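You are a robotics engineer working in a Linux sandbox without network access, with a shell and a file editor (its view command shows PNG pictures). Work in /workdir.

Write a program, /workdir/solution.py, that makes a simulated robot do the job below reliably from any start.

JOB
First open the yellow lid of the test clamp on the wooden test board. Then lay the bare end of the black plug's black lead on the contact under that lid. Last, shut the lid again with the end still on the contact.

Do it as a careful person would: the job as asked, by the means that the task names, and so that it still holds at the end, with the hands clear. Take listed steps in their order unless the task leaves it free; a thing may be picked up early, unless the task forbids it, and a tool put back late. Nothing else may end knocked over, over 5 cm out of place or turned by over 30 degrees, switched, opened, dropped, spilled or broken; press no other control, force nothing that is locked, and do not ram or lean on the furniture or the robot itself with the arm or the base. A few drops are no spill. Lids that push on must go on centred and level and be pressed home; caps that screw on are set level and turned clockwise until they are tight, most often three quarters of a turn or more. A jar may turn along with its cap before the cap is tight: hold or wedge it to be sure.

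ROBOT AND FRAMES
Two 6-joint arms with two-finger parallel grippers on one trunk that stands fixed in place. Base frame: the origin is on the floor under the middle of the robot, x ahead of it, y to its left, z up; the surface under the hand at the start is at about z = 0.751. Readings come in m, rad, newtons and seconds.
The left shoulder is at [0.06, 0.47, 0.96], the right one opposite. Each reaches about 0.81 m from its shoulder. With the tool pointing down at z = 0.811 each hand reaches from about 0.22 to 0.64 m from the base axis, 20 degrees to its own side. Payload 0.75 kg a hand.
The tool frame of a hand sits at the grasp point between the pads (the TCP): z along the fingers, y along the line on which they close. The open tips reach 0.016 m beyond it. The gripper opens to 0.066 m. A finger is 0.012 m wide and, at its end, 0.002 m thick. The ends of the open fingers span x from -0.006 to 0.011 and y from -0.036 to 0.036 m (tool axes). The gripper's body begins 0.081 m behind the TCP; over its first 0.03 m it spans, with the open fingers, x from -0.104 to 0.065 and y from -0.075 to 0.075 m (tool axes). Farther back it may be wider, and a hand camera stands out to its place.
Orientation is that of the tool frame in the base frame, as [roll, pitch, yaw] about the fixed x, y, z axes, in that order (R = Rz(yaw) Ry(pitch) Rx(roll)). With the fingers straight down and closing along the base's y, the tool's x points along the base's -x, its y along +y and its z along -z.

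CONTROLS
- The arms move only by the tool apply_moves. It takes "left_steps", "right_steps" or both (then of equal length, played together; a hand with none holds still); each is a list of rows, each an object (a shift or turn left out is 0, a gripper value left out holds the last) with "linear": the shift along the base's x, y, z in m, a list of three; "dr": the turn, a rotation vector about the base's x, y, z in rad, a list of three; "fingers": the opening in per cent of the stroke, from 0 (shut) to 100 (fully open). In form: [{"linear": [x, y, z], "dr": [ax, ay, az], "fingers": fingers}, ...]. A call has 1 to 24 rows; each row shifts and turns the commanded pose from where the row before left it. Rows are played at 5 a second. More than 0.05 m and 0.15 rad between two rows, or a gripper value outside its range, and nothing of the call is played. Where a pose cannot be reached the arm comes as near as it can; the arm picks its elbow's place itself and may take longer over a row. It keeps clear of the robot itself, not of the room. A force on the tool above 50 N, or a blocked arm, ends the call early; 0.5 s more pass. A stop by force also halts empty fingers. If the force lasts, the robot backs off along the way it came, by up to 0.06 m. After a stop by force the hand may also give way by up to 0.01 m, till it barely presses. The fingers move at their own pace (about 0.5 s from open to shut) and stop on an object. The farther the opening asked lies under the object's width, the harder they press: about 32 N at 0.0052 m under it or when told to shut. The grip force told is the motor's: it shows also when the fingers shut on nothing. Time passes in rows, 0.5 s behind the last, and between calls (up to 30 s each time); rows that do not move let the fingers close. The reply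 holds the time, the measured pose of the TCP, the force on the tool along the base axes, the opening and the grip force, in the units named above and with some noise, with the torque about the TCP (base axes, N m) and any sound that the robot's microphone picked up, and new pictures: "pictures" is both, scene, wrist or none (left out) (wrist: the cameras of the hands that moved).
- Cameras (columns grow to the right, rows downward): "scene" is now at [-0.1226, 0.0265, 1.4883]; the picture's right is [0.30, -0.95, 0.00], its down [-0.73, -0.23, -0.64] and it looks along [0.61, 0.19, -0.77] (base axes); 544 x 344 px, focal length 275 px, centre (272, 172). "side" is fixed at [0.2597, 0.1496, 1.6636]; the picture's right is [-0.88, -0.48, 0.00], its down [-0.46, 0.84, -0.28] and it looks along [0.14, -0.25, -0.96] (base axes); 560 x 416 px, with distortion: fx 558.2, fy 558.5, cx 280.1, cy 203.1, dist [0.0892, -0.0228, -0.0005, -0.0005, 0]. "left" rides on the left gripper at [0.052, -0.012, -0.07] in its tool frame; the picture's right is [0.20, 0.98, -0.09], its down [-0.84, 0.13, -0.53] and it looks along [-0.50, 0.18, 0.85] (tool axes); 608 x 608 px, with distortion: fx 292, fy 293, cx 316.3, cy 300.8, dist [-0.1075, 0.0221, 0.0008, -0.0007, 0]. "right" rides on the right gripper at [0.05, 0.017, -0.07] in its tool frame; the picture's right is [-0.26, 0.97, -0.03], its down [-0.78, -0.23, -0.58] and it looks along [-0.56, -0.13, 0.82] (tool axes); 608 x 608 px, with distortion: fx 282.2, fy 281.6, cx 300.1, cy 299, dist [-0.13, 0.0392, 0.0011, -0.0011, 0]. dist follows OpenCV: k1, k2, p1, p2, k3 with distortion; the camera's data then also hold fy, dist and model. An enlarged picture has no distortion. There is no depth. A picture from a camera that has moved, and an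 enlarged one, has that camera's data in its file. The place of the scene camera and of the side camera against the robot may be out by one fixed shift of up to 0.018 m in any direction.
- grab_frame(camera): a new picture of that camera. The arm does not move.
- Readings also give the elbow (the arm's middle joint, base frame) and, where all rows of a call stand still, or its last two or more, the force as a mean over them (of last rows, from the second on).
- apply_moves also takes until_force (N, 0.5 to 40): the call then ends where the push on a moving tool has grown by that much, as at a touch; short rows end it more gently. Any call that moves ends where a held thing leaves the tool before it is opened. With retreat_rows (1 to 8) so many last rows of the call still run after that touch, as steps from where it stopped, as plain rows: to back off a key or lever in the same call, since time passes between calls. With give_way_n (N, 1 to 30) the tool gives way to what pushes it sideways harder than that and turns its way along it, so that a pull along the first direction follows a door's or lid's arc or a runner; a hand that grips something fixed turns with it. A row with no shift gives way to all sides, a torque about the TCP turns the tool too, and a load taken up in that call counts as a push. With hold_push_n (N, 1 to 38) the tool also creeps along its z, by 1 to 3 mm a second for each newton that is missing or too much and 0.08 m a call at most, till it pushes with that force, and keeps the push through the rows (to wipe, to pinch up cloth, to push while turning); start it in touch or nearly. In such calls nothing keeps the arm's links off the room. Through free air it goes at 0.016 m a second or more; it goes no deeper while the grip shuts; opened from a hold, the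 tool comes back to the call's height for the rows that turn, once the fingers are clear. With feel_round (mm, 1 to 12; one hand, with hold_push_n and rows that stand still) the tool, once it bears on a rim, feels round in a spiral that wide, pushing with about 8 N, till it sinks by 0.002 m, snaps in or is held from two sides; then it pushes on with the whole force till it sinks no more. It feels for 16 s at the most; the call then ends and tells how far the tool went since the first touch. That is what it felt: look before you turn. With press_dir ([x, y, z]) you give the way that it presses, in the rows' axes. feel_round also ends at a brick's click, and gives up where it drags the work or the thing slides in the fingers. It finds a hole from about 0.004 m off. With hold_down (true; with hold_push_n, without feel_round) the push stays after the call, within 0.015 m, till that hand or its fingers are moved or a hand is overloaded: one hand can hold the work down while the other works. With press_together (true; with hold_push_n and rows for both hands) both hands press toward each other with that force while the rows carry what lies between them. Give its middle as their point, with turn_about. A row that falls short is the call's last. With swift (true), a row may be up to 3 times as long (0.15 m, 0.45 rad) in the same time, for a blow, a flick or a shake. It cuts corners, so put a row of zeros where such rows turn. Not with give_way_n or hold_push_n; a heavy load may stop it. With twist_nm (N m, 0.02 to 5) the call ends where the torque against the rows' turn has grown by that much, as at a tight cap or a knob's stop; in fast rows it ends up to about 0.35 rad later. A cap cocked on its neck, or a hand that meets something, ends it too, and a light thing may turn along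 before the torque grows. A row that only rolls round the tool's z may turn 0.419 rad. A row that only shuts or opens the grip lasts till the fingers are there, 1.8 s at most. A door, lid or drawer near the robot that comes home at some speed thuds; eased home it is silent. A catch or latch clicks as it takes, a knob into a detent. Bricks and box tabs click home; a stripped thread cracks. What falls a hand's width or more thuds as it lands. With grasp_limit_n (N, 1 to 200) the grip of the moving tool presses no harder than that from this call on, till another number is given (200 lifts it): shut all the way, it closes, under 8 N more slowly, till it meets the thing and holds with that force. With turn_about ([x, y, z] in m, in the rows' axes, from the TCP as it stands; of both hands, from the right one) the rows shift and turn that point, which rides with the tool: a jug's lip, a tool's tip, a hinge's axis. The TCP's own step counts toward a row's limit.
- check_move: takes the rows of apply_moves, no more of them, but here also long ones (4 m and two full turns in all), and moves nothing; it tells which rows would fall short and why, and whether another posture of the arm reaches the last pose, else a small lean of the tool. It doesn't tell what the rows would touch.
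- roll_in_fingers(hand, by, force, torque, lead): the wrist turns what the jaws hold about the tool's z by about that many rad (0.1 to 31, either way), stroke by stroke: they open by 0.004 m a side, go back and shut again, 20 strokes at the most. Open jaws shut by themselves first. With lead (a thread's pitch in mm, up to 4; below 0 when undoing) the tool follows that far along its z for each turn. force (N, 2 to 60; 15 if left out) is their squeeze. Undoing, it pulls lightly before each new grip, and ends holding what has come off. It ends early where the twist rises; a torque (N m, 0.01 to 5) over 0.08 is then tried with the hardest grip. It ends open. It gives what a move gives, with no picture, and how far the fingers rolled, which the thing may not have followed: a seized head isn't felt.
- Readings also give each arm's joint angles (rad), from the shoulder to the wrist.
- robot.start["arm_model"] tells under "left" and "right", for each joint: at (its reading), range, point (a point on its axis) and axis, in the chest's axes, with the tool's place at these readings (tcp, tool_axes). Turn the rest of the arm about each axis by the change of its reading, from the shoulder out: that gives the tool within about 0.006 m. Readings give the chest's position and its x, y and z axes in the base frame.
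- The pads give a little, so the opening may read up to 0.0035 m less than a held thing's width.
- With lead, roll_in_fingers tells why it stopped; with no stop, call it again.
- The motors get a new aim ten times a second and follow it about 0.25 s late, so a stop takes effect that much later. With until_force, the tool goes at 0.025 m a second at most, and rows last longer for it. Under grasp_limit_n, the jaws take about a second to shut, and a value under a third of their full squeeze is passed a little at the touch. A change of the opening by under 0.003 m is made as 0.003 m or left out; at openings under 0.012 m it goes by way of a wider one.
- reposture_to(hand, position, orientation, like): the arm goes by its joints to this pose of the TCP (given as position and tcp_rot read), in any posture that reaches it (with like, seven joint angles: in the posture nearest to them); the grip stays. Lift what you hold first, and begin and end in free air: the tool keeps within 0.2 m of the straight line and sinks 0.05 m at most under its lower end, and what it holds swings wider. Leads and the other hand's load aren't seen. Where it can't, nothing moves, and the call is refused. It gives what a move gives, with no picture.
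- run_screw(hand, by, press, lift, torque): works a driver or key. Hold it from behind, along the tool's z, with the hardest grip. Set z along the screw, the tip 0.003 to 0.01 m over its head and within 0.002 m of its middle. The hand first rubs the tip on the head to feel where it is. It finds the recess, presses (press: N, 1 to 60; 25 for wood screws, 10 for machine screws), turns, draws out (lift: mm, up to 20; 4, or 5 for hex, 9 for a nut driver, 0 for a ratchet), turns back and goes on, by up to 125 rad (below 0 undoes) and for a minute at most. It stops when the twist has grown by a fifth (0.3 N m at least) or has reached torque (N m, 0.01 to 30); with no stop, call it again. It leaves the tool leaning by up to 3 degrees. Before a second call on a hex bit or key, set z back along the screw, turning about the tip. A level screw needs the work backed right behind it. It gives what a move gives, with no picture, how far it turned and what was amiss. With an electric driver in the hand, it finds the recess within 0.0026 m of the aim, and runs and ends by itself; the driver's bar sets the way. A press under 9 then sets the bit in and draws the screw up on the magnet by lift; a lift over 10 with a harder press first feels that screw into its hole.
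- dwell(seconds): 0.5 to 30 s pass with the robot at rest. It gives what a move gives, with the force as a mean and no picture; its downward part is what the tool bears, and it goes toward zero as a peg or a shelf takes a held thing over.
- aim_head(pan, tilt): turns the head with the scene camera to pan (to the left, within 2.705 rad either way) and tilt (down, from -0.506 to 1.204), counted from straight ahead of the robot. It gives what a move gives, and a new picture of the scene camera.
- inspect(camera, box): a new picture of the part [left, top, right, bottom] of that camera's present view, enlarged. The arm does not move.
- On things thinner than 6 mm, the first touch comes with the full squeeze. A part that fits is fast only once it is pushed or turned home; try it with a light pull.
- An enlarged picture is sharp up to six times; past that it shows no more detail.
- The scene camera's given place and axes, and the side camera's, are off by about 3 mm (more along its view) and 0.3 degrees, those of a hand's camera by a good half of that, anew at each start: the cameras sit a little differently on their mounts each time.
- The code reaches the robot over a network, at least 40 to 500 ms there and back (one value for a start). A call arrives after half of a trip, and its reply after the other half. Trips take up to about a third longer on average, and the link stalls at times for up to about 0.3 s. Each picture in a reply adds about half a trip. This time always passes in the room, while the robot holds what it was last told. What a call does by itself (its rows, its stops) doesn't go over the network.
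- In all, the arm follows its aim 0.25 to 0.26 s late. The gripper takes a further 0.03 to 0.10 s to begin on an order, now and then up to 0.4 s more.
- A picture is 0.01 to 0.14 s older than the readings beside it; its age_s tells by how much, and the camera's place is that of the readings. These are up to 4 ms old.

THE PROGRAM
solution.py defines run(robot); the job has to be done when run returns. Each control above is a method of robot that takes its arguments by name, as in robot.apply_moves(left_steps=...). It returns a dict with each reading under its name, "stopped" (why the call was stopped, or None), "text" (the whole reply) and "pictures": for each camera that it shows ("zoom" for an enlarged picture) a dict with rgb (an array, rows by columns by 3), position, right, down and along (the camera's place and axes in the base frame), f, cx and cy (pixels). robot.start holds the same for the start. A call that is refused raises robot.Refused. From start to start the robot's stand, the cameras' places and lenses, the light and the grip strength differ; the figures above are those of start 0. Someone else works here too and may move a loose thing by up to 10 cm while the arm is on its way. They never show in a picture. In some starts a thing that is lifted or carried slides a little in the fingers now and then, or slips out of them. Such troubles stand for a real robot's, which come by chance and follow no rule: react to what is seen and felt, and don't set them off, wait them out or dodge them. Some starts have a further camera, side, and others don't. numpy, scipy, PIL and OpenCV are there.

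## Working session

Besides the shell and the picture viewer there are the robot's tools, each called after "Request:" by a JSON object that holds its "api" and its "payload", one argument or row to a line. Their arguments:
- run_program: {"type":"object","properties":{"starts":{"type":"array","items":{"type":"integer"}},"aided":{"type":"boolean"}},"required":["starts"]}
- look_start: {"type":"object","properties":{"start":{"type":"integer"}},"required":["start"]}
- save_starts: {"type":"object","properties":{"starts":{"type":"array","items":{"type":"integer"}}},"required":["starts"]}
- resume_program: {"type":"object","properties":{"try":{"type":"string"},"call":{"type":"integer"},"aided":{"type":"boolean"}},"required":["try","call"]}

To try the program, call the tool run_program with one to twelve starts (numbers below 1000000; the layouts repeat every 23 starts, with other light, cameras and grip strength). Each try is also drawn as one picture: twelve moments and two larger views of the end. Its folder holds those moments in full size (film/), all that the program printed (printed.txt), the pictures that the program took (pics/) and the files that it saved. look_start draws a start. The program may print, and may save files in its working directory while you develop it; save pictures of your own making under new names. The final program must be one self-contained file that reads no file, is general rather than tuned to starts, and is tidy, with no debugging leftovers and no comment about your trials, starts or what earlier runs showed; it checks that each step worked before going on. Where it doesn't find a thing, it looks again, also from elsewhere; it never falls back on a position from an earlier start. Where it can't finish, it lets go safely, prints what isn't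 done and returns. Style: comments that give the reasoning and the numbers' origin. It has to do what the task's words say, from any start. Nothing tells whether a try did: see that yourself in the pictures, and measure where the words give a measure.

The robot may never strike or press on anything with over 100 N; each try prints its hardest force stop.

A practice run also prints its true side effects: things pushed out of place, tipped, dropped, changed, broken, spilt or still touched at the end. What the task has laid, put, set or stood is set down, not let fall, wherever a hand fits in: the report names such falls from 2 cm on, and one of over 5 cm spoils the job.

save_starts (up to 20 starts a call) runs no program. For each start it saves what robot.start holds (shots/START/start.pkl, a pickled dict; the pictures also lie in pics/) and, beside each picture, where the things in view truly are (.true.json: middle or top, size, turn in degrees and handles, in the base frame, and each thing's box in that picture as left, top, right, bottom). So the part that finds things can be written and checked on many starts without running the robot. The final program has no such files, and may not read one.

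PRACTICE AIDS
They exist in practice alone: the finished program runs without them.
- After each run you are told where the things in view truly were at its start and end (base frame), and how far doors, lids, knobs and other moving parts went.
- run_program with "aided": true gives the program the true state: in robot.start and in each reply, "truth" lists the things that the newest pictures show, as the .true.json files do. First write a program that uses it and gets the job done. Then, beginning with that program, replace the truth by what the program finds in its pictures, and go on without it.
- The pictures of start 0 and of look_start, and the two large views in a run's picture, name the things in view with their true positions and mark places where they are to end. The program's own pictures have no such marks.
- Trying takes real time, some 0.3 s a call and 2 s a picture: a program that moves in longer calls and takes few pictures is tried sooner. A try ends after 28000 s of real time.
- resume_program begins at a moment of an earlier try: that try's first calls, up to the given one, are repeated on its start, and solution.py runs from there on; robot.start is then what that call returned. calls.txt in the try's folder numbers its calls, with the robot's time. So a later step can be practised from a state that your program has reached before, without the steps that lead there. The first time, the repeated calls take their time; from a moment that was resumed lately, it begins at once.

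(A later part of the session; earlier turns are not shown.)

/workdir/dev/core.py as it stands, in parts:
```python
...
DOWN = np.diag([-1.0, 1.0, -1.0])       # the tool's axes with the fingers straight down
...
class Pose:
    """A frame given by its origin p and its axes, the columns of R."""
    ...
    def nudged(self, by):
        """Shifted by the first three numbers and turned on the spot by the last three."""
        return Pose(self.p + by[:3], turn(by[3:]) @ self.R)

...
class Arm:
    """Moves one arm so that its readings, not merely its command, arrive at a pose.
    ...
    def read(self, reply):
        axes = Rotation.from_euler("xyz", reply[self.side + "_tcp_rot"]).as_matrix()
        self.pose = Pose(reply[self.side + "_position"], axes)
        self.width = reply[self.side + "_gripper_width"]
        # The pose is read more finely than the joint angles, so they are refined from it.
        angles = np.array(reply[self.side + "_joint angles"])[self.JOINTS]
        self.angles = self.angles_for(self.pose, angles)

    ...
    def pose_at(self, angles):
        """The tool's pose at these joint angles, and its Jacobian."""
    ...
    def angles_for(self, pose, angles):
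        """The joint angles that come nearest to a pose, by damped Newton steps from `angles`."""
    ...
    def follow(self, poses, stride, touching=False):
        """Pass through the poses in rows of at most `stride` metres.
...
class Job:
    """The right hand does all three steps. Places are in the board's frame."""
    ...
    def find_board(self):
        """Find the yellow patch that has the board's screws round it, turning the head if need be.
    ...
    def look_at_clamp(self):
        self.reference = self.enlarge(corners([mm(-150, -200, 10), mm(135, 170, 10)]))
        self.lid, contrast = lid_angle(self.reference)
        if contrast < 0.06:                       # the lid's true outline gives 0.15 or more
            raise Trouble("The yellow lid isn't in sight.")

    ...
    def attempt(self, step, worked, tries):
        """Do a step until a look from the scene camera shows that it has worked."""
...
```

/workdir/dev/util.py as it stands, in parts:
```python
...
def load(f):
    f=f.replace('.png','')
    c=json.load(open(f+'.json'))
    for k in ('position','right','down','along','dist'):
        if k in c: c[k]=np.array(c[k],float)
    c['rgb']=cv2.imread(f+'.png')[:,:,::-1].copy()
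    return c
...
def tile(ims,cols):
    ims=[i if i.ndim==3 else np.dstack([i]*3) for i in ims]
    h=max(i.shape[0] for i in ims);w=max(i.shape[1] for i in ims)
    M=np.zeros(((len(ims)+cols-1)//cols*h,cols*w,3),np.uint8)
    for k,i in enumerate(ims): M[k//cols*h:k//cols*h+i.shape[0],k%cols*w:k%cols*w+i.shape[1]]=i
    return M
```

```bash
cd /workdir && awk '{n=substr($1,2)+0} n>=38 && n<=66' runs/010_start24/dbg.txt | sed -E 's/ +/ /g' | cut -c1-130; echo; grep -B3 -A3 heard runs/010_start{26,39}/dbg.txt -h| sed -E 's/ +/ /g' | cut -c1-130; cat > dev/pic.py <<'E'
import sys,pickle,cv2,numpy as np
sys.path.insert(0,'dev');from util import tile
cols=int(sys.argv[1]);sc=float(sys.argv[2]);ims=[];C={}
for a in sys.argv[3:]:
    d,ns=a.split(':');L=pickle.load(open(f'runs/{d}/log.pkl','rb'))
    for n in ns.split(','):
        for p in L[int(n)][2]['pictures'].values():
            i=cv2.resize(np.array(p['rgb'])[:,:,::-1],None,fx=sc,fy=sc,interpolation=cv2.INTER_AREA if sc<1 else cv2.INTER_CUBIC);cv2.putText(i,d+':'+n,(3,12),0,.45,(0,255,0));ims.append(i)
cv2.imwrite('/tmp/m.png',tile(ims,cols))
E
grep -E 'inspect|grab' runs/010_start24/calls.txt | head -20 | tr '\n' ' '; python dev/pic.py 3 1 010_start24:49,50,69 010_start26:48,49,67
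```

```text
#38 locate_camera 357
#38 locate_hand [-7.2 0.5 9.7] [-2.4 -1.3 5.4]
#39 move [-63. -7. 45.] off [-0.5 -0.5 1.1] w5.3 F[-13 -19 2] lid 92.6 end [-62 -3 44] 52 17 rear 48
#40 move [-63. -7. 34.] off [-1.1 -0.6 0.4] w5.3 F[ -9 -13 7] lid 92.6 end [-63 -2 33] 52 17 rear 37
#41 move [-63. -7. 31.] off [-0.7 0.1 3.5] w5.3 F[-10 -14 8] lid 92.6 end [-62 -2 33] 51 17 rear 37
#42 move [-63. -7. 28.] off [0.1 1.1 6.2] w5.3 F[-3 -5 9] lid 92.6 end [-60 -1 32] 51 16 rear 37
#43 grip w14.4 F[-14 -20 5] lid 92.6 end [-60 0 30] 49 3 rear 30
#44 move [-75. -20. 70.] off [-0.2 0.3 -1.2] w14.4 F[14 19 -6] lid 92.6 end [-60 0 30] 49 3 rear 30
#45 move [-95. -60. 140.] off [3.4 0.5 3.4] w14.4 F[10 15 -3] lid 92.6 end [-60 0 30] 49 3 rear 30
#46 move [ -60. -300. 330.] off [ 4.8 -0.1 1.6] w14.4 F[-17 -8 -11] lid 92.6 end [-60 0 30] 49 3 rear 30
#47 grip w66.0 F[-16 -9 -11] lid 92.6 end [-60 0 30] 49 3 rear 30
#48 lid_angle 91.5 0.24
#49 end_on_contact [-62. -2. 29.] 52
#50 follow_line [[111.0, 289.0], [125.0, 506.0]] 0.68
#50 follow_line [[435.0, 175.0], [660.0, 176.0]] 0.25
#50 end_is_laid True lid 91.5 w66.0 F[-16 -9 -11] lid 92.6 end [-60 0 30] 49 3 rear 30
#51 move [ 0. -85. 130.] off [-8. -3.3 -4.4] w66.0 F[-15 -11 1] lid 92.6 end [-60 0 30] 49 3 rear 30
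#52 locate_camera 252
#52 locate_hand [ 0.2 -0.5 13.5] [ 1.4 -3.5 4.6]
#53 move [ 44. -60. 95.] off [ 0.2 1.6 -1.4] w66.0 F[-20 -16 2] lid 92.6 end [-60 0 30] 49 3 rear 30
#54 move [ 44. -15. 95.] off [-0.7 0.3 -1.3] w66.0 F[-23 -19 2] lid 92.6 end [-60 0 30] 49 3 rear 30
#56 move [-64. -15. 51.] off [ 1.5 -1. 2.3] w66.0 F[3 2 5] lid 13.2 end [-60 0 30] 49 3 rear 30
#57 move [-66. -15. 38.] off [ 0.6 -1.4 3.9] w66.0 F[3 2 6] lid 2.5 end [-60 0 30] 49 3 rear 29
#58 move [-66. -15. 34.] off [ 0.8 -1.3 7.6] w65.8 F[-7 -9 10] lid 2.4 end [-60 0 30] 49 3 rear 29
#59 move [-66. -15. 30.] off [ 2.1 -0.3 11.6] w64.8 F[-16 -19 14] lid 2.3 end [-60 0 30] 49 3 rear 29
#60 move [-66. -15. 26.] off [ 3.3 1.3 15.4] w64.8 F[-12 -18 17] lid 2.2 end [-60 0 30] 49 3 rear 29
#61 move [-66. -15. 22.] off [ 3.6 1.5 19.2] w64.6 F[-16 -23 20] lid 2.2 end [-60 0 30] 49 3 rear 29
#62 move [-66. -15. 18.] off [ 4.2 2.3 22.9] w64.3 F[-16 -23 22] lid 2.1 end [-60 0 30] 49 3 rear 29
#63 move [-66. -15. 14.] off [ 4.5 2.6 26.8] w63.8 F[-23 -30 27] lid 2.0 end [-60 0 30] 49 3 rear 29
#64 STOP stopped in row 4 (right hand): the force on the tool passed its limit at 50 N (the readings are from after the stop); the
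#65 move [-96. -35. 78.] off [4.5 1.8 6.9] w66.0 F[12 12 -8] lid 2.5 end [-60 0 30] 49 3 rear 29
#66 move [-116. -75. 148.] off [1.1 1.6 3.2] w66.0 F[11 12 -6] lid 2.5 end [-60 0 30] 49 3 rear 29

#58 move [-66. -15. 38.] off [-1.8 -9.9 5.9] w65.6 F[4 1 8] lid 2.1 end [-60 -1 30] 48 4 rear 30
#59 move [-66. -15. 34.] off [-1.5 -9.9 9.5] w64.9 F[ -7 -10 13] lid 1.8 end [-60 -1 30] 48 3 rear 30
#60 move [-66. -15. 30.] off [-1. -9.4 13.3] w64.6 F[-11 -15 17] lid 1.6 end [-60 -1 30] 48 3 rear 30
#61 heard click
#61 move [-66. -15. 26.] off [-0.3 -8.7 15.7] w64.3 F[-14 -18 18] lid 0.5 end [-60 -1 29] 48 1 rear 29
#62 move [-66. -15. 50.] off [-5.9 -9.6 -2.1] w65.6 F[-1 0 -9] lid 0.1 end [-60 -1 29] 48 0 rear 29
#63 move [-107. -47. 86.] off [-3.9 -9.8 0.8] w65.6 F[13 12 -7] lid 0.1 end [-60 -1 29] 48 0 rear 29
--
#54 move [ 48. -15. 92.] off [-1.1 1.4 -0.7] w66.1 F[-22 -15 3] lid 96.3 end [-59 1 31] 49 3 rear 30
#56 move [-64. -15. 51.] off [-0.1 -4.8 0.6] w66.1 F[ 0 -1 4] lid 9.8 end [-59 1 31] 49 3 rear 30
#57 move [-66. -15. 38.] off [ 0.3 -4.8 3. ] w65.7 F[2 0 8] lid 0.8 end [-59 1 29] 50 1 rear 29
#58 heard click
#58 move [-66. -15. 34.] off [ 1.2 -4. 6.5] w65.4 F[-10 -14 12] lid 0.4 end [-59 1 29] 50 0 rear 29
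#59 move [-66. -15. 50.] off [-0.8 -5.2 0. ] w66.1 F[11 8 -9] lid 0.7 end [-59 1 29] 50 0 rear 29
#60 move [-102. -43. 88.] off [-0. -3.8 3. ] w66.1 F[12 12 -8] lid 0.7 end [-59 1 29] 50 0 rear 29
4 6.5 s inspect 5 6.8 s inspect 6 7.0 s inspect 10 15.2 s grab_frame 12 19.5 s grab_frame 21 44.5 s inspect 22 44.9 s inspect 24 50.2 s grab_frame 27 55.1 s grab_frame 38 75.6 s grab_frame 48 94.0 s inspect 49 94.2 s inspect 50 94.4 s inspect 52 99.8 s grab_frame 69 135.7 s inspect 71 140.8 s grab_frame 88 176.3 s inspect 90 181.2 s grab_frame 107 216.2 s inspect 110 223.4 s grab_frame 
```

View /tmp/m.png

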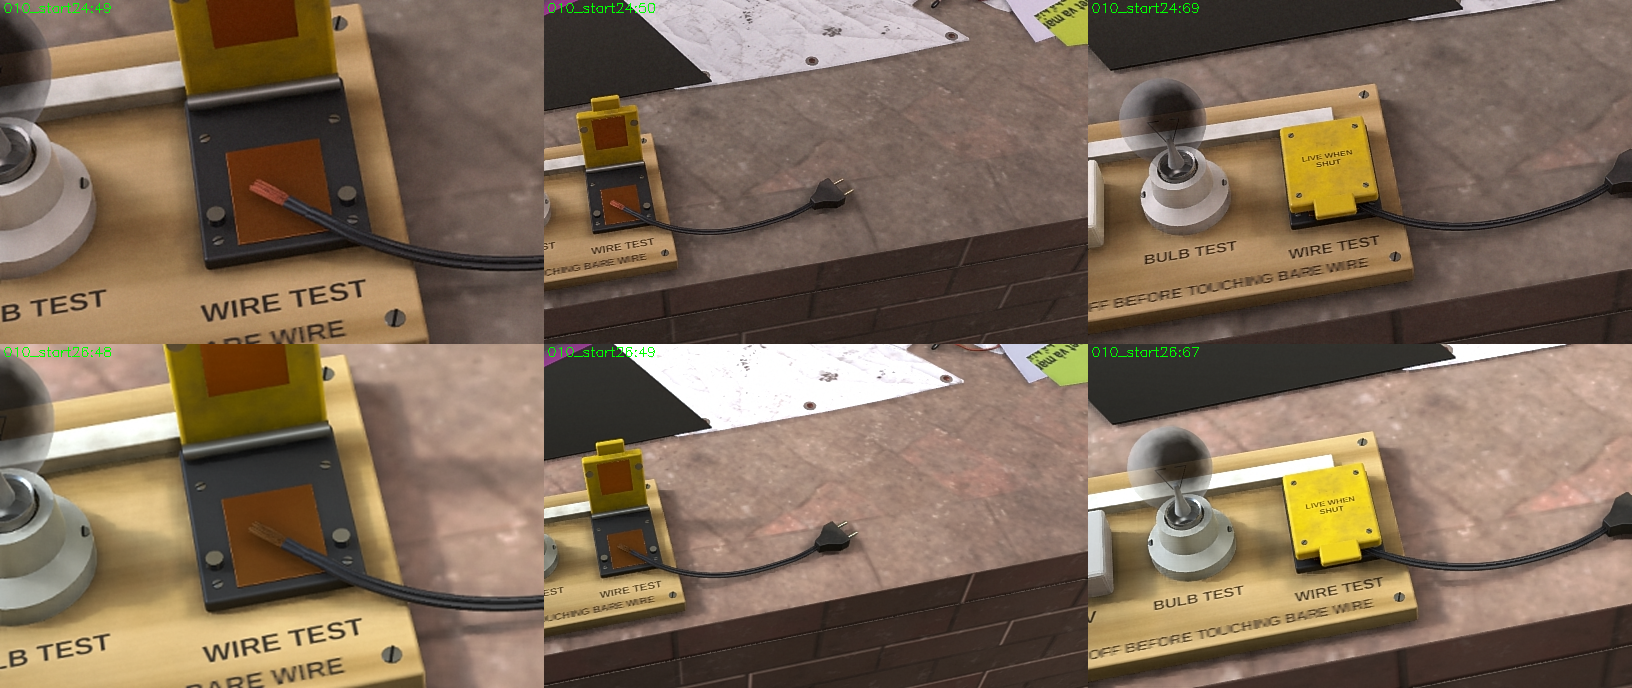

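```bash
cd /workdir && cat > dev/hook.py <<'E'


def hook(spy):
    def work(self):
        Arm(self.robot, "left").follow([Pose([0.28, 0.36, 1.12], DOWN)], 0.04)
        self.arm.follow([Pose([0.3, -0.36, 1.12], DOWN)], 0.04)
        self.find_board();self.look_at_clamp()
        if self.lid<5: self.attempt(self.open_lid, self.lid_is_open, 1)
        self.attempt(self.shut_lid, self.lid_is_shut, 1)
    Job.work=work
E
cat dev/core.py dev/hook.py dev/tail.py > solution.py; grep -B2 -A1 heard runs/010_start{28,34,43}/dbg.txt -h| sed -E 's/ +/ /g' | cut -c1-130
```

```text
#59 move [-66. -15. 26.] off [ 1.4 0.6 14.1] w64.7 F[-20 -17 16] lid 1.8 end [-60 0 29] 48 2 rear 29
#60 move [-66. -15. 22.] off [ 2.3 1.5 17.5] w64.4 F[-18 -18 20] lid 1.6 end [-60 0 29] 48 2 rear 29
#61 heard click
#61 move [-66. -15. 18.] off [ 2.5 1.5 20.2] w64.1 F[-20 -20 23] lid 0.6 end [-60 0 28] 48 0 rear 28
--
#59 move [-66. -15. 34.] off [-1.7 -2.7 4.9] w66.1 F[-8 -6 9] lid 2.0 end [-63 2 30] 48 3 rear 29
#60 move [-66. -15. 30.] off [-1. -1.4 7.4] w65.4 F[-10 -11 14] lid 0.8 end [-63 2 29] 48 3 rear 29
#61 heard click
#61 move [-66. -15. 26.] off [ 0.9 0.1 10.7] w65.4 F[-15 -14 17] lid 0.4 end [-63 2 29] 48 1 rear 29
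--
#57 move [-66. -15. 38.] off [-1.4 -1.2 3. ] w66.0 F[-4 -2 6] lid 1.9 end [-60 -2 30] 46 3 rear 30
#58 move [-66. -15. 34.] off [-1.6 -1.2 5.8] w66.0 F[-10 -12 12] lid 0.8 end [-60 -2 29] 46 2 rear 29
#59 heard click
#59 move [-66. -15. 30.] off [-0.5 -0.5 8.6] w64.7 F[-10 -15 19] lid 0.2 end [-60 -2 29] 46 0 rear 29
```

Request:
{"api": "run_program", "payload": {
  "starts": [24,26],
  "aided": true
}}

```text
start 24: the program ran to its end; ended at 46 s after 25 calls; force stops 1, the hardest at 50 N; side effects: none; picture: runs/011_start24/film.png
truly, at the start (base frame, m): test clamp lid middle [0.46, 0.04, 0.798], turned to 14.6 degrees (shut 0.0, open 100.0); black lead end middle [0.581, -0.082, 0.753], turned 26.0 degrees; test clamp contact top [0.444, 0.039, 0.778], turned -84.0 degrees; blackened bulb middle [0.451, 0.15, 0.84], turned -84.0 degrees; breaker switch middle [0.427, 0.318, 0.82], turned to -28.0 degrees (shut -28.0, open 28.0); black plug lead middle [0.508, -0.172, 0.754]; black plug middle [0.484, -0.3, 0.758], turned -174.0 degrees; white lead end middle [0.435, 0.426, 0.753], turned -92.0 degrees; white plug middle [0.375, 0.463, 0.758], turned -174.0 degrees
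truly, at the end (base frame, m): test clamp lid middle [0.457, 0.04, 0.789], turned to 2.5 degrees (shut 0.0, open 100.0); black lead end middle [0.581, -0.082, 0.753], turned 26.0 degrees; test clamp contact top [0.444, 0.039, 0.778], turned -84.0 degrees; black plug middle [0.484, -0.3, 0.758], turned -174.0 degrees; black plug lead middle [0.508, -0.172, 0.754]; breaker switch middle [0.427, 0.318, 0.82], turned to -28.0 degrees (shut -28.0, open 28.0); blackened bulb middle [0.451, 0.15, 0.84], turned -84.0 degrees; white plug middle [0.375, 0.463, 0.758], turned -174.0 degrees; white lead end middle [0.435, 0.426, 0.753], turned -92.0 degrees; white plug lead middle [0.409, 0.54, 0.754]
truly, parts that move: test clamp lid turns from 0 (shut) to 100 (open) degrees: 14.6 at the start, 2 to 14.6 on the way, 2.5 at the end; breaker switch turns from -28 (shut) to 28 (open) degrees: -28 at the start, -28 to -28 on the way, -28 at the end
The right arm stopped in row 2 (right hand): the force on the tool passed its limit at 50 N (the readings are from after the stop); the commanded pose is now the measured one
Done: the lid is shut, with the bare end on the contact under it.

start 26: the program ran to its end; ended at 83 s after 38 calls; force stops 0; side effects: none; picture: runs/011_start26/film.png
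truly, at the start (base frame, m): test clamp lid middle [0.457, 0.032, 0.795], turned to -0.0 degrees (shut 0.0, open 100.0); black lead end middle [0.584, -0.087, 0.76], turned 27.0 degrees; test clamp contact top [0.445, 0.03, 0.785], turned -83.0 degrees; blackened bulb middle [0.448, 0.142, 0.847], turned -83.0 degrees; black plug lead middle [0.514, -0.178, 0.761]; black plug middle [0.493, -0.307, 0.765], turned -173.0 degrees; breaker switch middle [0.42, 0.309, 0.828], turned to -28.0 degrees (shut -28.0, open 28.0); white lead end middle [0.426, 0.417, 0.76], turned -91.0 degrees; white plug middle [0.365, 0.453, 0.765], turned -173.0 degrees
truly, at the end (base frame, m): test clamp lid middle [0.457, 0.032, 0.795], turned to -0.0 degrees (shut 0.0, open 100.0); black lead end middle [0.584, -0.087, 0.76], turned 27.0 degrees; test clamp contact top [0.445, 0.03, 0.785], turned -83.0 degrees; black plug middle [0.493, -0.307, 0.765], turned -173.0 degrees; breaker switch middle [0.42, 0.309, 0.828], turned to -28.0 degrees (shut -28.0, open 28.0); black plug lead middle [0.514, -0.178, 0.761]; white plug middle [0.365, 0.453, 0.765], turned -173.0 degrees; blackened bulb middle [0.448, 0.142, 0.847], turned -83.0 degrees; white lead end middle [0.426, 0.417, 0.76], turned -91.0 degrees; white plug lead middle [0.396, 0.531, 0.761]
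truly, parts that move: test clamp lid turns from 0 (shut) to 100 (open) degrees: -0 at the start, -0 to 98 on the way, -0 at the end; breaker switch turns from -28 (shut) to 28 (open) degrees: -28 at the start, -28 to -28 on the way, -28 at the end
Done: the lid is shut, with the bare end on the contact under it.
```

```bash
cd /workdir && grep -E 'heard|STOP|-66. +-15' runs/011_start{24,26}/dbg.txt -h| sed -E 's/ +/ /g' | cut -c1-80
```

```text
#13 move [-66. -15. 38.] off [ 0.4 -1.1 4. ] w65.5 F[ 1 -2 9] lid 2.4 end [ 68 -
#14 move [-66. -15. 34.] off [ 0.6 -1. 7.8] w65.5 F[-10 -14 13] lid 2.3 end [ 68
#15 move [-66. -15. 30.] off [ 1.6 -0.2 11.5] w64.8 F[-14 -20 17] lid 2.2 end [ 
#16 move [-66. -15. 26.] off [ 2.7 1.3 15.3] w64.6 F[-16 -23 20] lid 2.1 end [ 6
#17 move [-66. -15. 22.] off [ 3.1 1.7 19.2] w64.3 F[-19 -26 24] lid 2.1 end [ 6
#18 move [-66. -15. 18.] off [ 4. 2.5 23.1] w64.1 F[-20 -28 26] lid 2.0 end [ 68
#19 move [-66. -15. 14.] off [ 4.4 3. 27. ] w63.8 F[-23 -32 29] lid 2.0 end [ 68
#20 STOP stopped in row 2 (right hand): the force on the tool passed its limit a
#29 move [-66. -15. 38.] off [-0.8 -5.7 6.4] w65.6 F[ 3 -1 10] lid 2.1 end [ 69 
#30 move [-66. -15. 34.] off [-0.5 -5.5 10.2] w65.6 F[-3 -8 13] lid 1.9 end [ 69
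#31 move [-66. -15. 30.] off [-0.4 -5.3 13.7] w65.3 F[-11 -15 16] lid 1.6 end [ 
#32 heard click
#32 move [-66. -15. 26.] off [ 1.5 -3.6 15.8] w64.9 F[ -7 -12 16] lid -0.0 end [
#33 move [-66. -15. 50.] off [-4.4 -6.3 -1.8] w66.0 F[-1 -1 -9] lid -0.0 end [ 6
```

```bash
cd /workdir && cat > dev/fitk.py <<'E'
import sys,pickle;sys.path.insert(0,'dev')
from core import *
class R: pass
for d in sys.argv[1:]:
    L=pickle.load(open(d+'/log.pkl','rb'));r=R();r.start=L[0][2];a=Arm(r,'right');c=a.pose;E=[];T=[]
    for n,k,rep in L[1:]:
        if n!='apply_moves' or 'right_steps' not in k: continue
        if rep['stopped']: break
        for row in k['right_steps']: c=c.nudged(np.r_[row.get('linear',[0,0,0]),row.get('dr',[0,0,0])])
        a.read(rep)
        if 'right_mean force' not in rep: continue
        J=a.pose_at(a.angles)[1]
        E.append(a.angles-a.angles_for(c,a.angles));T.append(J.T@np.r_[rep['right_mean force'],rep['right_wrist_torque']])
    E=np.array(E);T=np.array(T)
    f=[np.polyfit(E[:,j],T[:,j],1) for j in range(6)]
    print(d,np.round([x[0] for x in f]),np.round([x[1] for x in f],1),np.round([np.std(T[:,j]-np.polyval(f[j],E[:,j])) for j in range(6)],2),T.std(0).round(2))
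E
python dev/fitk.py runs/010_start*
```

```text
runs/010_start24 [-40.  96.  40.   7.   9.   0.] [-0.6 -0.7  1.7 -0.1  1.4  0. ] [1.16 2.12 2.92 0.26 2.41 0.05] [1.18 3.11 3.02 0.32 2.41 0.05]
runs/010_start26 [-25.  72.  62.   3. -19.  -1.] [-0.4 -0.6  1.3 -0.   1.1 -0. ] [1.24 2.23 3.53 0.3  2.67 0.05] [1.24 2.88 3.72 0.31 2.7  0.06]
runs/010_start28 [-22.  88.  92.   4.   2.  -0.] [-0.3 -0.5  0.8 -0.1  1.  -0. ] [1.07 2.03 3.38 0.38 2.33 0.07] [1.07 2.69 3.66 0.4  2.33 0.07]
runs/010_start34 [ -4.  96. 112.   0.  14.   0.] [-0.1 -0.1 -0.3  0.1  0.5  0. ] [0.87 1.61 2.99 0.43 1.77 0.07] [0.87 2.42 3.28 0.43 1.78 0.07]
runs/010_start39 [ 48.  68.  58.   1. -13.   0.] [ 0.1 -0.2  1.3  0.   1.1 -0. ] [1.25 1.59 3.39 0.35 2.51 0.07] [1.26 2.14 3.58 0.35 2.52 0.07]
runs/010_start43 [-14. 117. 167.  -1.  20.   0.] [-0.1 -0.1 -1.5  0.1  0.2  0. ] [0.92 1.61 2.79 0.44 1.69 0.06] [0.92 2.73 3.31 0.44 1.71 0.06]
```

```bash
cd /workdir && cat > dev/fitk.py <<'E'
import sys,pickle;sys.path.insert(0,'dev')
from core import *
np.set_printoptions(suppress=True,linewidth=150)
class R: pass
for d in sys.argv[1:]:
    L=pickle.load(open(d+'/log.pkl','rb'));r=R();r.start=L[0][2];a=Arm(r,'right');c=a.pose;D=[]
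    for i,(n,k,rep) in enumerate(L):
        if n!='apply_moves' or 'right_steps' not in k: continue
        if rep['stopped']: break
        for row in k['right_steps']: c=c.nudged(np.r_[row.get('linear',[0,0,0]),row.get('dr',[0,0,0])])
        a.read(rep)
        if 'right_mean force' not in rep: continue
        D.append((a.pose_at(a.angles)[1],a.angles-a.angles_for(c,a.angles),np.array(rep['right_mean force'])))
        if '24' in d and 52<i<64: print(i,(D[-1][1]*1000).round(1),D[-1][2].round(),rep['right_wrist_torque'],(D[-1][0][:3].T@D[-1][2]).round(1),D[-1][0][2].round(2))
    for name,M in (('full',lambda J:np.linalg.inv(J.T)[:3]),('pos',lambda J:np.linalg.pinv(J[:3].T))):
        A=np.vstack([np.c_[M(J)*e,M(J)[:,1:3]] for J,e,F in D]);b=np.concatenate([F for J,e,F in D])
        x=np.linalg.lstsq(A,b,rcond=None)[0];print(d,name,x.round(1),np.std(A@x-b).round(2),b.std().round(1))
E
python dev/fitk.py runs/010_start2*
```

```text
53 [-10.5   2.   -5.4   4.5  29.4  -1.2] [-19. -15.   1.] [0.2, -0.21, -0.24] [ 2.4  1.7  5.4 -0.7  4.3 -0. ] [ 0.   -0.63 -0.36  0.1  -0.03 -0.  ]
54 [-10.1  -2.    8.6  12.1  19.1 -10.1] [-23. -19.   1.] [0.23, -0.2, -0.21] [ 3.   2.3  5.6 -0.5  5.3 -0. ] [ 0.   -0.66 -0.38  0.1  -0.05 -0.  ]
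56 [-16.   -2.4 -16.1  -1.9  45.9  -1.8] [3. 2. 5.] [-0.16, 0.24, 0.3] [-0.9 -3.7 -2.9  0.5 -0.7 -0. ] [ 0.   -0.59 -0.34  0.08 -0.01 -0.  ]
57 [-14.9 -10.3  -5.3   3.2  39.2  -6.3] [3. 1. 6.] [-0.13, 0.14, 0.2] [-1.2 -4.1 -2.9  0.5 -0.6 -0. ] [ 0.   -0.59 -0.33  0.08 -0.01 -0.  ]
58 [-15.4 -16.9  -1.9  -6.3  45.7   3.6] [ -6. -10.  10.] [-0.16, 0.03, 0.07] [-0.3 -4.4  0.2  0.   1.3 -0. ] [ 0.   -0.59 -0.33  0.08 -0.01 -0.  ]
59 [-15.5 -21.4  -0.2 -14.6  49.2  14.5] [-16. -19.  14.] [-0.16, -0.32, -0.29] [ 1.4 -4.6  3.3 -0.4  3.4 -0. ] [ 0.   -0.59 -0.34  0.08 -0.01 -0.  ]
60 [-15.6 -24.5  -2.7 -16.6  53.   17.8] [-13. -19.  16.] [-0.26, -0.08, -0.08] [ 0.4 -6.2  1.8 -0.2  2.9 -0. ] [ 0.   -0.59 -0.34  0.08 -0.01 -0.  ]
61 [-16.9 -31.8  -1.2 -16.9  57.1  20.3] [-16. -22.  20.] [-0.29, -0.2, -0.25] [ 0.4 -7.6  2.1 -0.2  3.4 -0. ] [ 0.   -0.59 -0.34  0.08 -0.01 -0.  ]
62 [-17.1 -38.1   0.2 -13.9  57.7  15.2] [-15. -22.  22.] [-0.33, -0.22, -0.3] [ 0.1 -9.1  1.1 -0.   3.3 -0. ] [ 0.   -0.59 -0.34  0.08 -0.   -0.  ]
63 [-17.9 -45.3   0.7 -17.3  61.9  21. ] [-22. -30.  27.] [-0.37, -0.3, -0.37] [  0.6 -10.3   2.8  -0.3   4.6  -0. ] [ 0.   -0.59 -0.34  0.08 -0.   -0.  ]
runs/010_start24 full [ 18.5 191.7 -50.8  24.7  33.4 -16.6  -1.1   1.2] 5.25 11.8
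runs/010_start24 pos [    35.5    175.3     99.9    106.5    163.  -63337.       0.6      0.4] 5.69 11.8
runs/010_start26 full [ 22.6 158.7 -38.9   6.9  20.6 -11.3  -1.6   0.5] 6.82 11.0
runs/010_start26 pos [   58.2   164.4   166.4    10.7   205.7 86019.3     0.8     0.6] 7.04 11.0
runs/010_start28 full [165.5 181.7  17.5  22.8 -51.8 -24.   -1.3   0.4] 5.79 10.7
runs/010_start28 pos [  118.6   164.7   167.5    81.4   171.9 53157.9     0.4     0.5] 5.79 10.7
```

```bash
cd /workdir && ls && cat dev/build.sh && cat src/a_base.py
```

```text
dev
pics
runs
shots
solution.py
src
src_old
start0
cd /workdir; cat src/a_base.py src/b_vision.py src/c_arm.py src/d_job.py > dev/core.py; cat dev/core.py dev/tail.py > solution.py
import numpy as np
import cv2
from scipy import ndimage
from scipy.optimize import least_squares
from scipy.spatial.transform import Rotation

MM = 0.001

# The board's frame has its origin on the table under the middle of the lid's hinge, x from the
# tab to the hinge, y toward the bulb and z up. Its sizes were triangulated from enlarged pictures.
BOARD = np.array([[-134, -50, 0], [56, 330, 18]]) * MM
BOARD_SCREWS = np.array([[-122, -38, 19], [44, -38, 19], [-122, 318, 19], [44, 318, 19]]) * MM
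CLAMP_BASE = np.array([[-83, -35, 18], [7, 35, 26]]) * MM
CONTACT = np.array([[-80, -20, 26], [-30, 20, 27]]) * MM
TRUNKING = np.array([[11, -10, 18], [27, 330, 28]]) * MM
BULB = np.array([[-70, 77, 18], [-4, 143, 142]]) * MM
HINGE = np.array([0, 0, 30]) * MM
LID_PLATE = np.array([[-82, -33, 32], [1, 33, 42]]) * MM      # with the lid shut
LID_TAB = np.array([[-97, -15, 38], [-79, 15, 44]]) * MM
LID_OPEN = 100.0                                              # degrees, at its stop
POST = np.array([-65, -27, 32]) * MM                          # 7 mm across; the lid shuts on it
LEAD_AREA = np.array([[-190, -500, 0], [220, 70, 0]]) * MM    # the clamp and the table beside it
PLUG_RADIUS = 25 * MM        # from the plug's middle to where the lead leaves it
LEAD_LENGTH = 225 * MM       # of the insulation
BARE_LENGTH = 17 * MM
LEAD_RADIUS = 2 * MM
TABLE_HEIGHT = 0.751         # from the task; only a first guess, the board's screws correct it

X, Y, Z = np.eye(3)
DOWN = np.diag([-1.0, 1.0, -1.0])       # the tool's axes with the fingers straight down


class Trouble(Exception):
    """A step can't be finished; the text says why."""


# ---------------------------------------------------------------------------------- geometry

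def turn(vector):
    return cv2.Rodrigues(np.asarray(vector, float))[0]


def about(axis, degrees):
    return turn(axis * np.radians(degrees))


def turn_vector(matrix):
    return Rotation.from_matrix(matrix).as_rotvec()


def unit(vector):
    return vector / np.linalg.norm(vector)


def heading(vector):
    return np.degrees(np.arctan2(vector[1], vector[0]))


def corners(box):
    xs, ys, zs = np.transpose(box)
    return np.array([[x, y, z] for x in xs for y in ys for z in zs])


def inset(point, box):
    """How far a point lies inside a box's outline as seen from above; below 0 outside."""
    return np.minimum(point - box[0], box[1] - point)[:2].min()


def ground_under(point):
    """The point of the table, the board or the clamp that lies under this one."""
    tops = [box[1, 2] for box in (BOARD, CLAMP_BASE, CONTACT) if inset(point, box) > 0]
    return np.r_[point[:2], max(tops, default=0)]


class Pose:
    """A frame given by its origin p and its axes, the columns of R."""

    def __init__(self, p=(0, 0, 0), R=np.eye(3)):
        self.p, self.R = np.array(p, float), np.array(R, float)

    def __call__(self, points):
        return np.asarray(points) @ self.R.T + self.p

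    def __matmul__(self, other):
        return Pose(self(other.p), self.R @ other.R)

    def inverse(self):
        return Pose(-self.R.T @ self.p, self.R.T)

    def shifted(self, by):
        return Pose(self.p + by, self.R)

    def nudged(self, by):
        """Shifted by the first three numbers and turned on the spot by the last three."""
        return Pose(self.p + by[:3], turn(by[3:]) @ self.R)

    def way_to(self, other):
        return np.r_[other.p - self.p, turn_vector(other.R @ self.R.T)]


def lid_pose(degrees):
    """Takes points of the shut lid to where they are with the lid opened that far."""
    return Pose(HINGE, about(Y, degrees)) @ Pose(-HINGE)


class Map:
    """A grid of square cells on a level plane of a frame: rows run along x, columns along y."""

    def __init__(self, xs, ys, z, cell, frame=Pose()):
        self.origin, self.cell, self.frame = np.array([xs[0], ys[0], z]), cell, frame
        self.shape = (round((xs[1] - xs[0]) / cell) + 1, round((ys[1] - ys[0]) / cell) + 1)
        self.points = self.point(np.indices(self.shape).transpose(1, 2, 0))

    def point(self, cells):
        return self.frame(self.origin + np.asarray(cells) @ np.array([X, Y]) * self.cell)


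class View:
    """A picture with its camera's pose: in the base frame, or in one that `frame` leads to."""

    def __init__(self, picture, frame=Pose()):
        axes = np.array([picture["right"], picture["down"], picture["along"]], float).T
        self.pose = frame @ Pose(picture["position"], Rotation.from_matrix(axes).as_matrix())
        self.rgb = np.asarray(picture["rgb"], np.float32)
        self.focal = np.array([picture["f"], picture.get("fy", picture["f"])])
        # The given centre counts from the picture's corner, arrays from the first pixel's middle.
        self.centre = np.array([picture["cx"], picture["cy"]]) - 0.5
        self.dist = np.array(picture.get("dist", np.zeros(5)), float)

    def project(self, points, pose=None):
        local = (pose or self.pose).inverse()(points)
        depth = np.maximum(local[..., 2], 1e-4)
        # Rays far outside the picture are cut short, where the lens formula would fold back.
        x, y = np.clip(local[..., 0] / depth, -3, 3), np.clip(local[..., 1] / depth, -3, 3)
        k1, k2, p1, p2, k3 = self.dist
        rr = np.minimum(x * x + y * y, 3.0)
        bend = 1 + rr * (k1 + rr * (k2 + rr * k3))
        bent = [x * bend + 2 * p1 * x * y + p2 * (rr + 2 * x * x),
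                y * bend + 2 * p2 * x * y + p1 * (rr + 2 * y * y)]
        return np.stack(bent, -1) * self.focal + self.centre

    def covers(self, points):
        pixels = self.project(points)
        return np.all((pixels >= 0) & (pixels <= np.array(self.rgb.shape[1::-1]) - 1), axis=-1)

    def colours(self, points):
        """The colours seen at a grid of points."""
        pixels = self.project(points).astype(np.float32)
        return cv2.remap(self.rgb, pixels, None, cv2.INTER_LINEAR, borderMode=cv2.BORDER_REPLICATE)

    def behind(self, points, box, frame=Pose()):
        """Which of the points lie in a box or are hidden by it."""
        into = frame.inverse()
        start = into(points)
        way = into(self.pose.p) - start + 1e-9
        first, second = (box[0] - start) / way, (box[1] - start) / way
        enters, leaves = np.minimum(first, second).max(-1), np.maximum(first, second).min(-1)
        return (enters < leaves) & (leaves > 1e-4) & (enters < 1)


def blur(image, sigma):
    return cv2.GaussianBlur(image, (0, 0), sigma)


def peaks(score, size, count):
    """The cells of the highest local maxima of a map, best first."""
    cells = np.argwhere((score == ndimage.maximum_filter(score, size)) & (score > 0))
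    return cells[np.argsort(-score[tuple(cells.T)])[:count]]


def summit(score, cell):
    """A maximum's place between the cells, from a parabola along each axis."""
    place = np.array(cell, float)
    for axis, step in enumerate(np.eye(score.ndim, dtype=int)):
        if 0 < cell[axis] < score.shape[axis] - 1:
            before, at, after = (score[tuple(cell + k * step)] for k in (-1, 0, 1))
            place[axis] += 0.5 * (after - before) / max(2 * at - before - after, 1e-9)
    return place
```

```bash
cd /workdir && cat src/c_arm.py && cat dev/tail.py && cat dev/sum.sh
```

```text
# ---------------------------------------------------------------------------------- the arms

class Arm:
    """Moves one arm so that its readings, not merely its command, arrive at a pose.

    Friction makes each joint trail its command by a fixed angle, its play, in whichever way it
    last turned; the shoulder's play alone is a centimetre at the tool. So the command is led by
    that play, plus an offset for the sag that is learnt from each move through free air.
    """

    JOINTS = [0, 1, 3, 4, 5, 6]           # the third of the seven readings isn't a joint
    PLAY = np.array([3.5, 21.0, 8.0, 2.7, 4.8, 3.5]) / 1000    # rad, fitted to to-and-fro moves
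    SAG = np.array([0, -36.0, 0, 0, 0, 0]) / 1000              # from the same fit

    def __init__(self, robot, side):
        self.robot, self.side = robot, side
        model = robot.start["arm_model"][side]
        chest = Pose(robot.start["chest position"])
        self.rest = np.array(model["at"])[self.JOINTS]
        self.limits = np.array(model["range"])[self.JOINTS]
        self.limits[2, 0] = 0.62          # near 0.5 rad the elbow is straight and would flip over
        self.pivots = chest(np.array(model["point"])[self.JOINTS])
        self.axes = [unit(np.array(model["axis"][joint])) for joint in self.JOINTS]
        axes = Rotation.from_matrix(np.array(model["tool_axes"]).T).as_matrix()
        self.tool = chest @ Pose(model["tcp"], axes)
        self.sag = self.SAG.copy()
        self.clicks = 0
        self.read(robot.start)
        self.start_afresh()

    def read(self, reply):
        axes = Rotation.from_euler("xyz", reply[self.side + "_tcp_rot"]).as_matrix()
        self.pose = Pose(reply[self.side + "_position"], axes)
        self.width = reply[self.side + "_gripper_width"]
        # The pose is read more finely than the joint angles, so they are refined from it.
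        angles = np.array(reply[self.side + "_joint angles"])[self.JOINTS]
        self.angles = self.angles_for(self.pose, angles)

    def start_afresh(self):
        """Take the command to stand where the arm is, as at the start or after a stop."""
        self.command, self.wanted = self.pose, self.angles
        self.lead = np.clip(-self.sag, -self.PLAY, self.PLAY)

    def pose_at(self, angles):
        """The tool's pose at these joint angles, and its Jacobian."""
        moved, axes, pivots = Pose(), [], []
        for axis, pivot, angle in zip(self.axes, self.pivots, angles - self.rest):
            axes.append(moved.R @ axis)
            pivots.append(moved(pivot))
            moved = moved @ Pose(pivot, turn(axis * angle)) @ Pose(-pivot)
        pose = moved @ self.tool
        return pose, np.hstack([np.cross(axes, pose.p - np.array(pivots)), axes]).T

    def angles_for(self, pose, angles):
        """The joint angles that come nearest to a pose, by damped Newton steps from `angles`."""
        for _ in range(25):
            now, jacobian = self.pose_at(angles)
            step = np.linalg.solve(jacobian.T @ jacobian + 1e-5 * np.eye(6),
                                   jacobian.T @ now.way_to(pose))
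            angles = np.clip(angles + step / max(1, np.abs(step).max() / 0.3), *self.limits.T)
            if np.abs(step).max() < 1e-5:
                break
        return angles

    def reaches(self, pose):
        nearest = self.pose_at(self.angles_for(pose, self.angles))[0]
        return np.abs(nearest.way_to(pose)).max() < 2 * MM

    def follow(self, poses, stride, touching=False):
        """Pass through the poses in rows of at most `stride` metres.

        With `touching`, what the arm falls short is put down to the touch and not to sag.
        """
        if not touching:
            self.wanted = self.angles
        rows, start = [], self.pose_at(self.wanted)[0]
        for goal in poses:
            way = start.way_to(goal)
            count = int(max(np.linalg.norm(way[:3]) / stride, np.linalg.norm(way[3:]) / 0.1)) + 1
            for index in range(1, count + 1):
                angles = self.angles_for(start.nudged(way * index / count), self.wanted)
                # A turn of one encoder step (1.5 mrad) or more is led by all of the play.
                lead = self.lead + (angles - self.wanted) / 0.0015 * 2 * self.PLAY
                lead = np.clip(lead, -self.PLAY, self.PLAY)
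                if np.abs(lead - self.lead).max() > 0.01:
                    rows += self.rows_to(self.wanted + lead)    # take up the play before moving
                rows += self.rows_to(angles + lead)
                self.wanted, self.lead = angles, lead
            start = goal
        self.play(rows)
        if not touching:
            self.sag += np.clip(self.wanted - self.angles, -0.03, 0.03)

    def grip(self, percent):
        self.play([{"fingers": percent}])

    def play(self, rows):
        rows = rows + [{"linear": [0, 0, 0]}] * 2               # the joints creep for a moment
        for first in range(0, len(rows), 24):
            reply = self.robot.apply_moves(**{self.side + "_steps": rows[first:first + 24]})
            self.read(reply)
            self.clicks += "click" in str(reply.get("heard"))
            if reply["stopped"]:
                self.start_afresh()
                raise Trouble(f"The {self.side} arm {reply['stopped']}")

    def rows_to(self, angles):
        """Rows, within a row's limits, that take the command to these angles plus the sag."""
        goal = self.pose_at(angles + self.sag)[0]
        way, self.command = self.command.way_to(goal), goal
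        count = int(max(np.linalg.norm(way[:3]) / 0.045, np.linalg.norm(way[3:]) / 0.14)) + 1
        return [{"linear": (way[:3] / count).tolist(), "dr": (way[3:] / count).tolist()}
                for _ in range(count)]




class Spy:
    def __init__(s,robot):
        s.robot=robot;s.start=robot.start;s.Refused=robot.Refused;s.log=[('start',{},{k:v for k,v in robot.start.items() if k!='pictures'})];s.T={};s.B=None;s.out=[];s.F=0;s.see(robot.start)
    def see(s,r):
        if 'right_force' in r: s.r=r;s.F=max(s.F,np.linalg.norm(r['right_force']))
        if r.get('heard'): s.say('heard',r['heard'])
        if r.get('stopped'): s.say('STOP',r['stopped'])
        for t in r.get('truth') or []: s.T[t['name']]=t
        if s.B is None and 'test clamp contact' in s.T: s.B=Pose(np.array(s.T['test clamp lid']['pivot'])-HINGE,about(Z,s.T['test clamp contact']['yaw']+90)).inverse()
    def say(s,*a): s.out.append('#%d '%(len(s.log)-1)+' '.join(map(str,a)))
    def note(s):
        o='w%.1f F%s'%(s.r['right_gripper_width']*1000,np.round(s.r['right_force']).astype(int))
        if s.B and 'black lead end' in s.T:
            e=s.T['black lead end']
            o+=' lid %s end %s %d %s'%(s.T['test clamp lid']['now'],(s.B(e['centre'])*1000).round().astype(int),e['yaw']+heading(s.B.R[:,0]),e['tilt'])
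            if 'black plug lead' in s.T:
                c=np.array(s.T['black plug lead']['corners']);c=c[np.argmin(np.linalg.norm(c-e['centre'],axis=1))];o+=' rear %d'%round(s.B(c)[2]*1000)
        return o
    def __getattr__(s,n):
        def f(**k):
            r=getattr(s.robot,n)(**k);s.log.append((n,k,r));s.see(r);return r
        return f
_run=run
def run(robot):
    import pickle
    spy=Spy(robot);G=globals();counts=[]
    def P(e): return e and '%s %d'%((e.p/MM).round(),heading(e.R[:,0]))
    def wrap(o,n,fmt,loud=False):
        f=o[n] if o is G else getattr(o,n)
        def g(*a,**k):
            r=f(*a,**k);t=fmt(r,*a);spy.say(n,t)
            if loud: print(spy.out[-1])
            return r
        o.__setitem__(n,g) if o is G else setattr(o,n,g)
    wrap(Job,'move',lambda r,j,p,*a:'%s off %s %s'%((p[-1]/MM).round(),(r/MM).round(1),spy.note()))
    wrap(Arm,'grip',lambda r,*a:spy.note())
    wrap(Job,'locate_hand',lambda r,j:'%s %s'%((j.offset/MM).round(1),np.degrees(turn_vector(j.twist)).round(1)))
    wrap(G,'locate_camera',lambda r,*a:counts.append(r) or r)
    wrap(G,'lid_angle',lambda r,*a:'%.1f %.2f'%r)
    wrap(G,'follow_line',lambda r,*a:'%s %.2f'%(r[0][[0,-1]].round().tolist(),r[1]))
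    for n in('find_bare_end','end_on_contact'): wrap(G,n,lambda r,*a:P(r))
    for n in('lid_is_open','end_is_laid','lid_is_shut','lead_has_stayed'): wrap(Job,n,lambda r,j:'%s lid %s %s'%(r,j.lid,spy.note()))
    if 'hook' in G: hook(spy)
    try: _run(spy)
    finally:
        spy.say('counts',counts,'Fmax %d'%spy.F)
        open('dbg.txt','w').write('\n'.join(spy.out)+'\n');pickle.dump(spy.log,open('log.pkl','wb'))
for d in runs/$1_start*; do echo "== $d"; grep -E 'STOP|heard|lid_is_open|end_is_laid|lead_has|counts|None|is_shut False|HOOK' $d/dbg.txt | grep -v 'end_on_contact None' | sed -E 's/ w[0-9.]+ F\[[^]]*\]//; s/ +/ /g' | cut -c1-140 | tr '\n' ';'; echo; done
```

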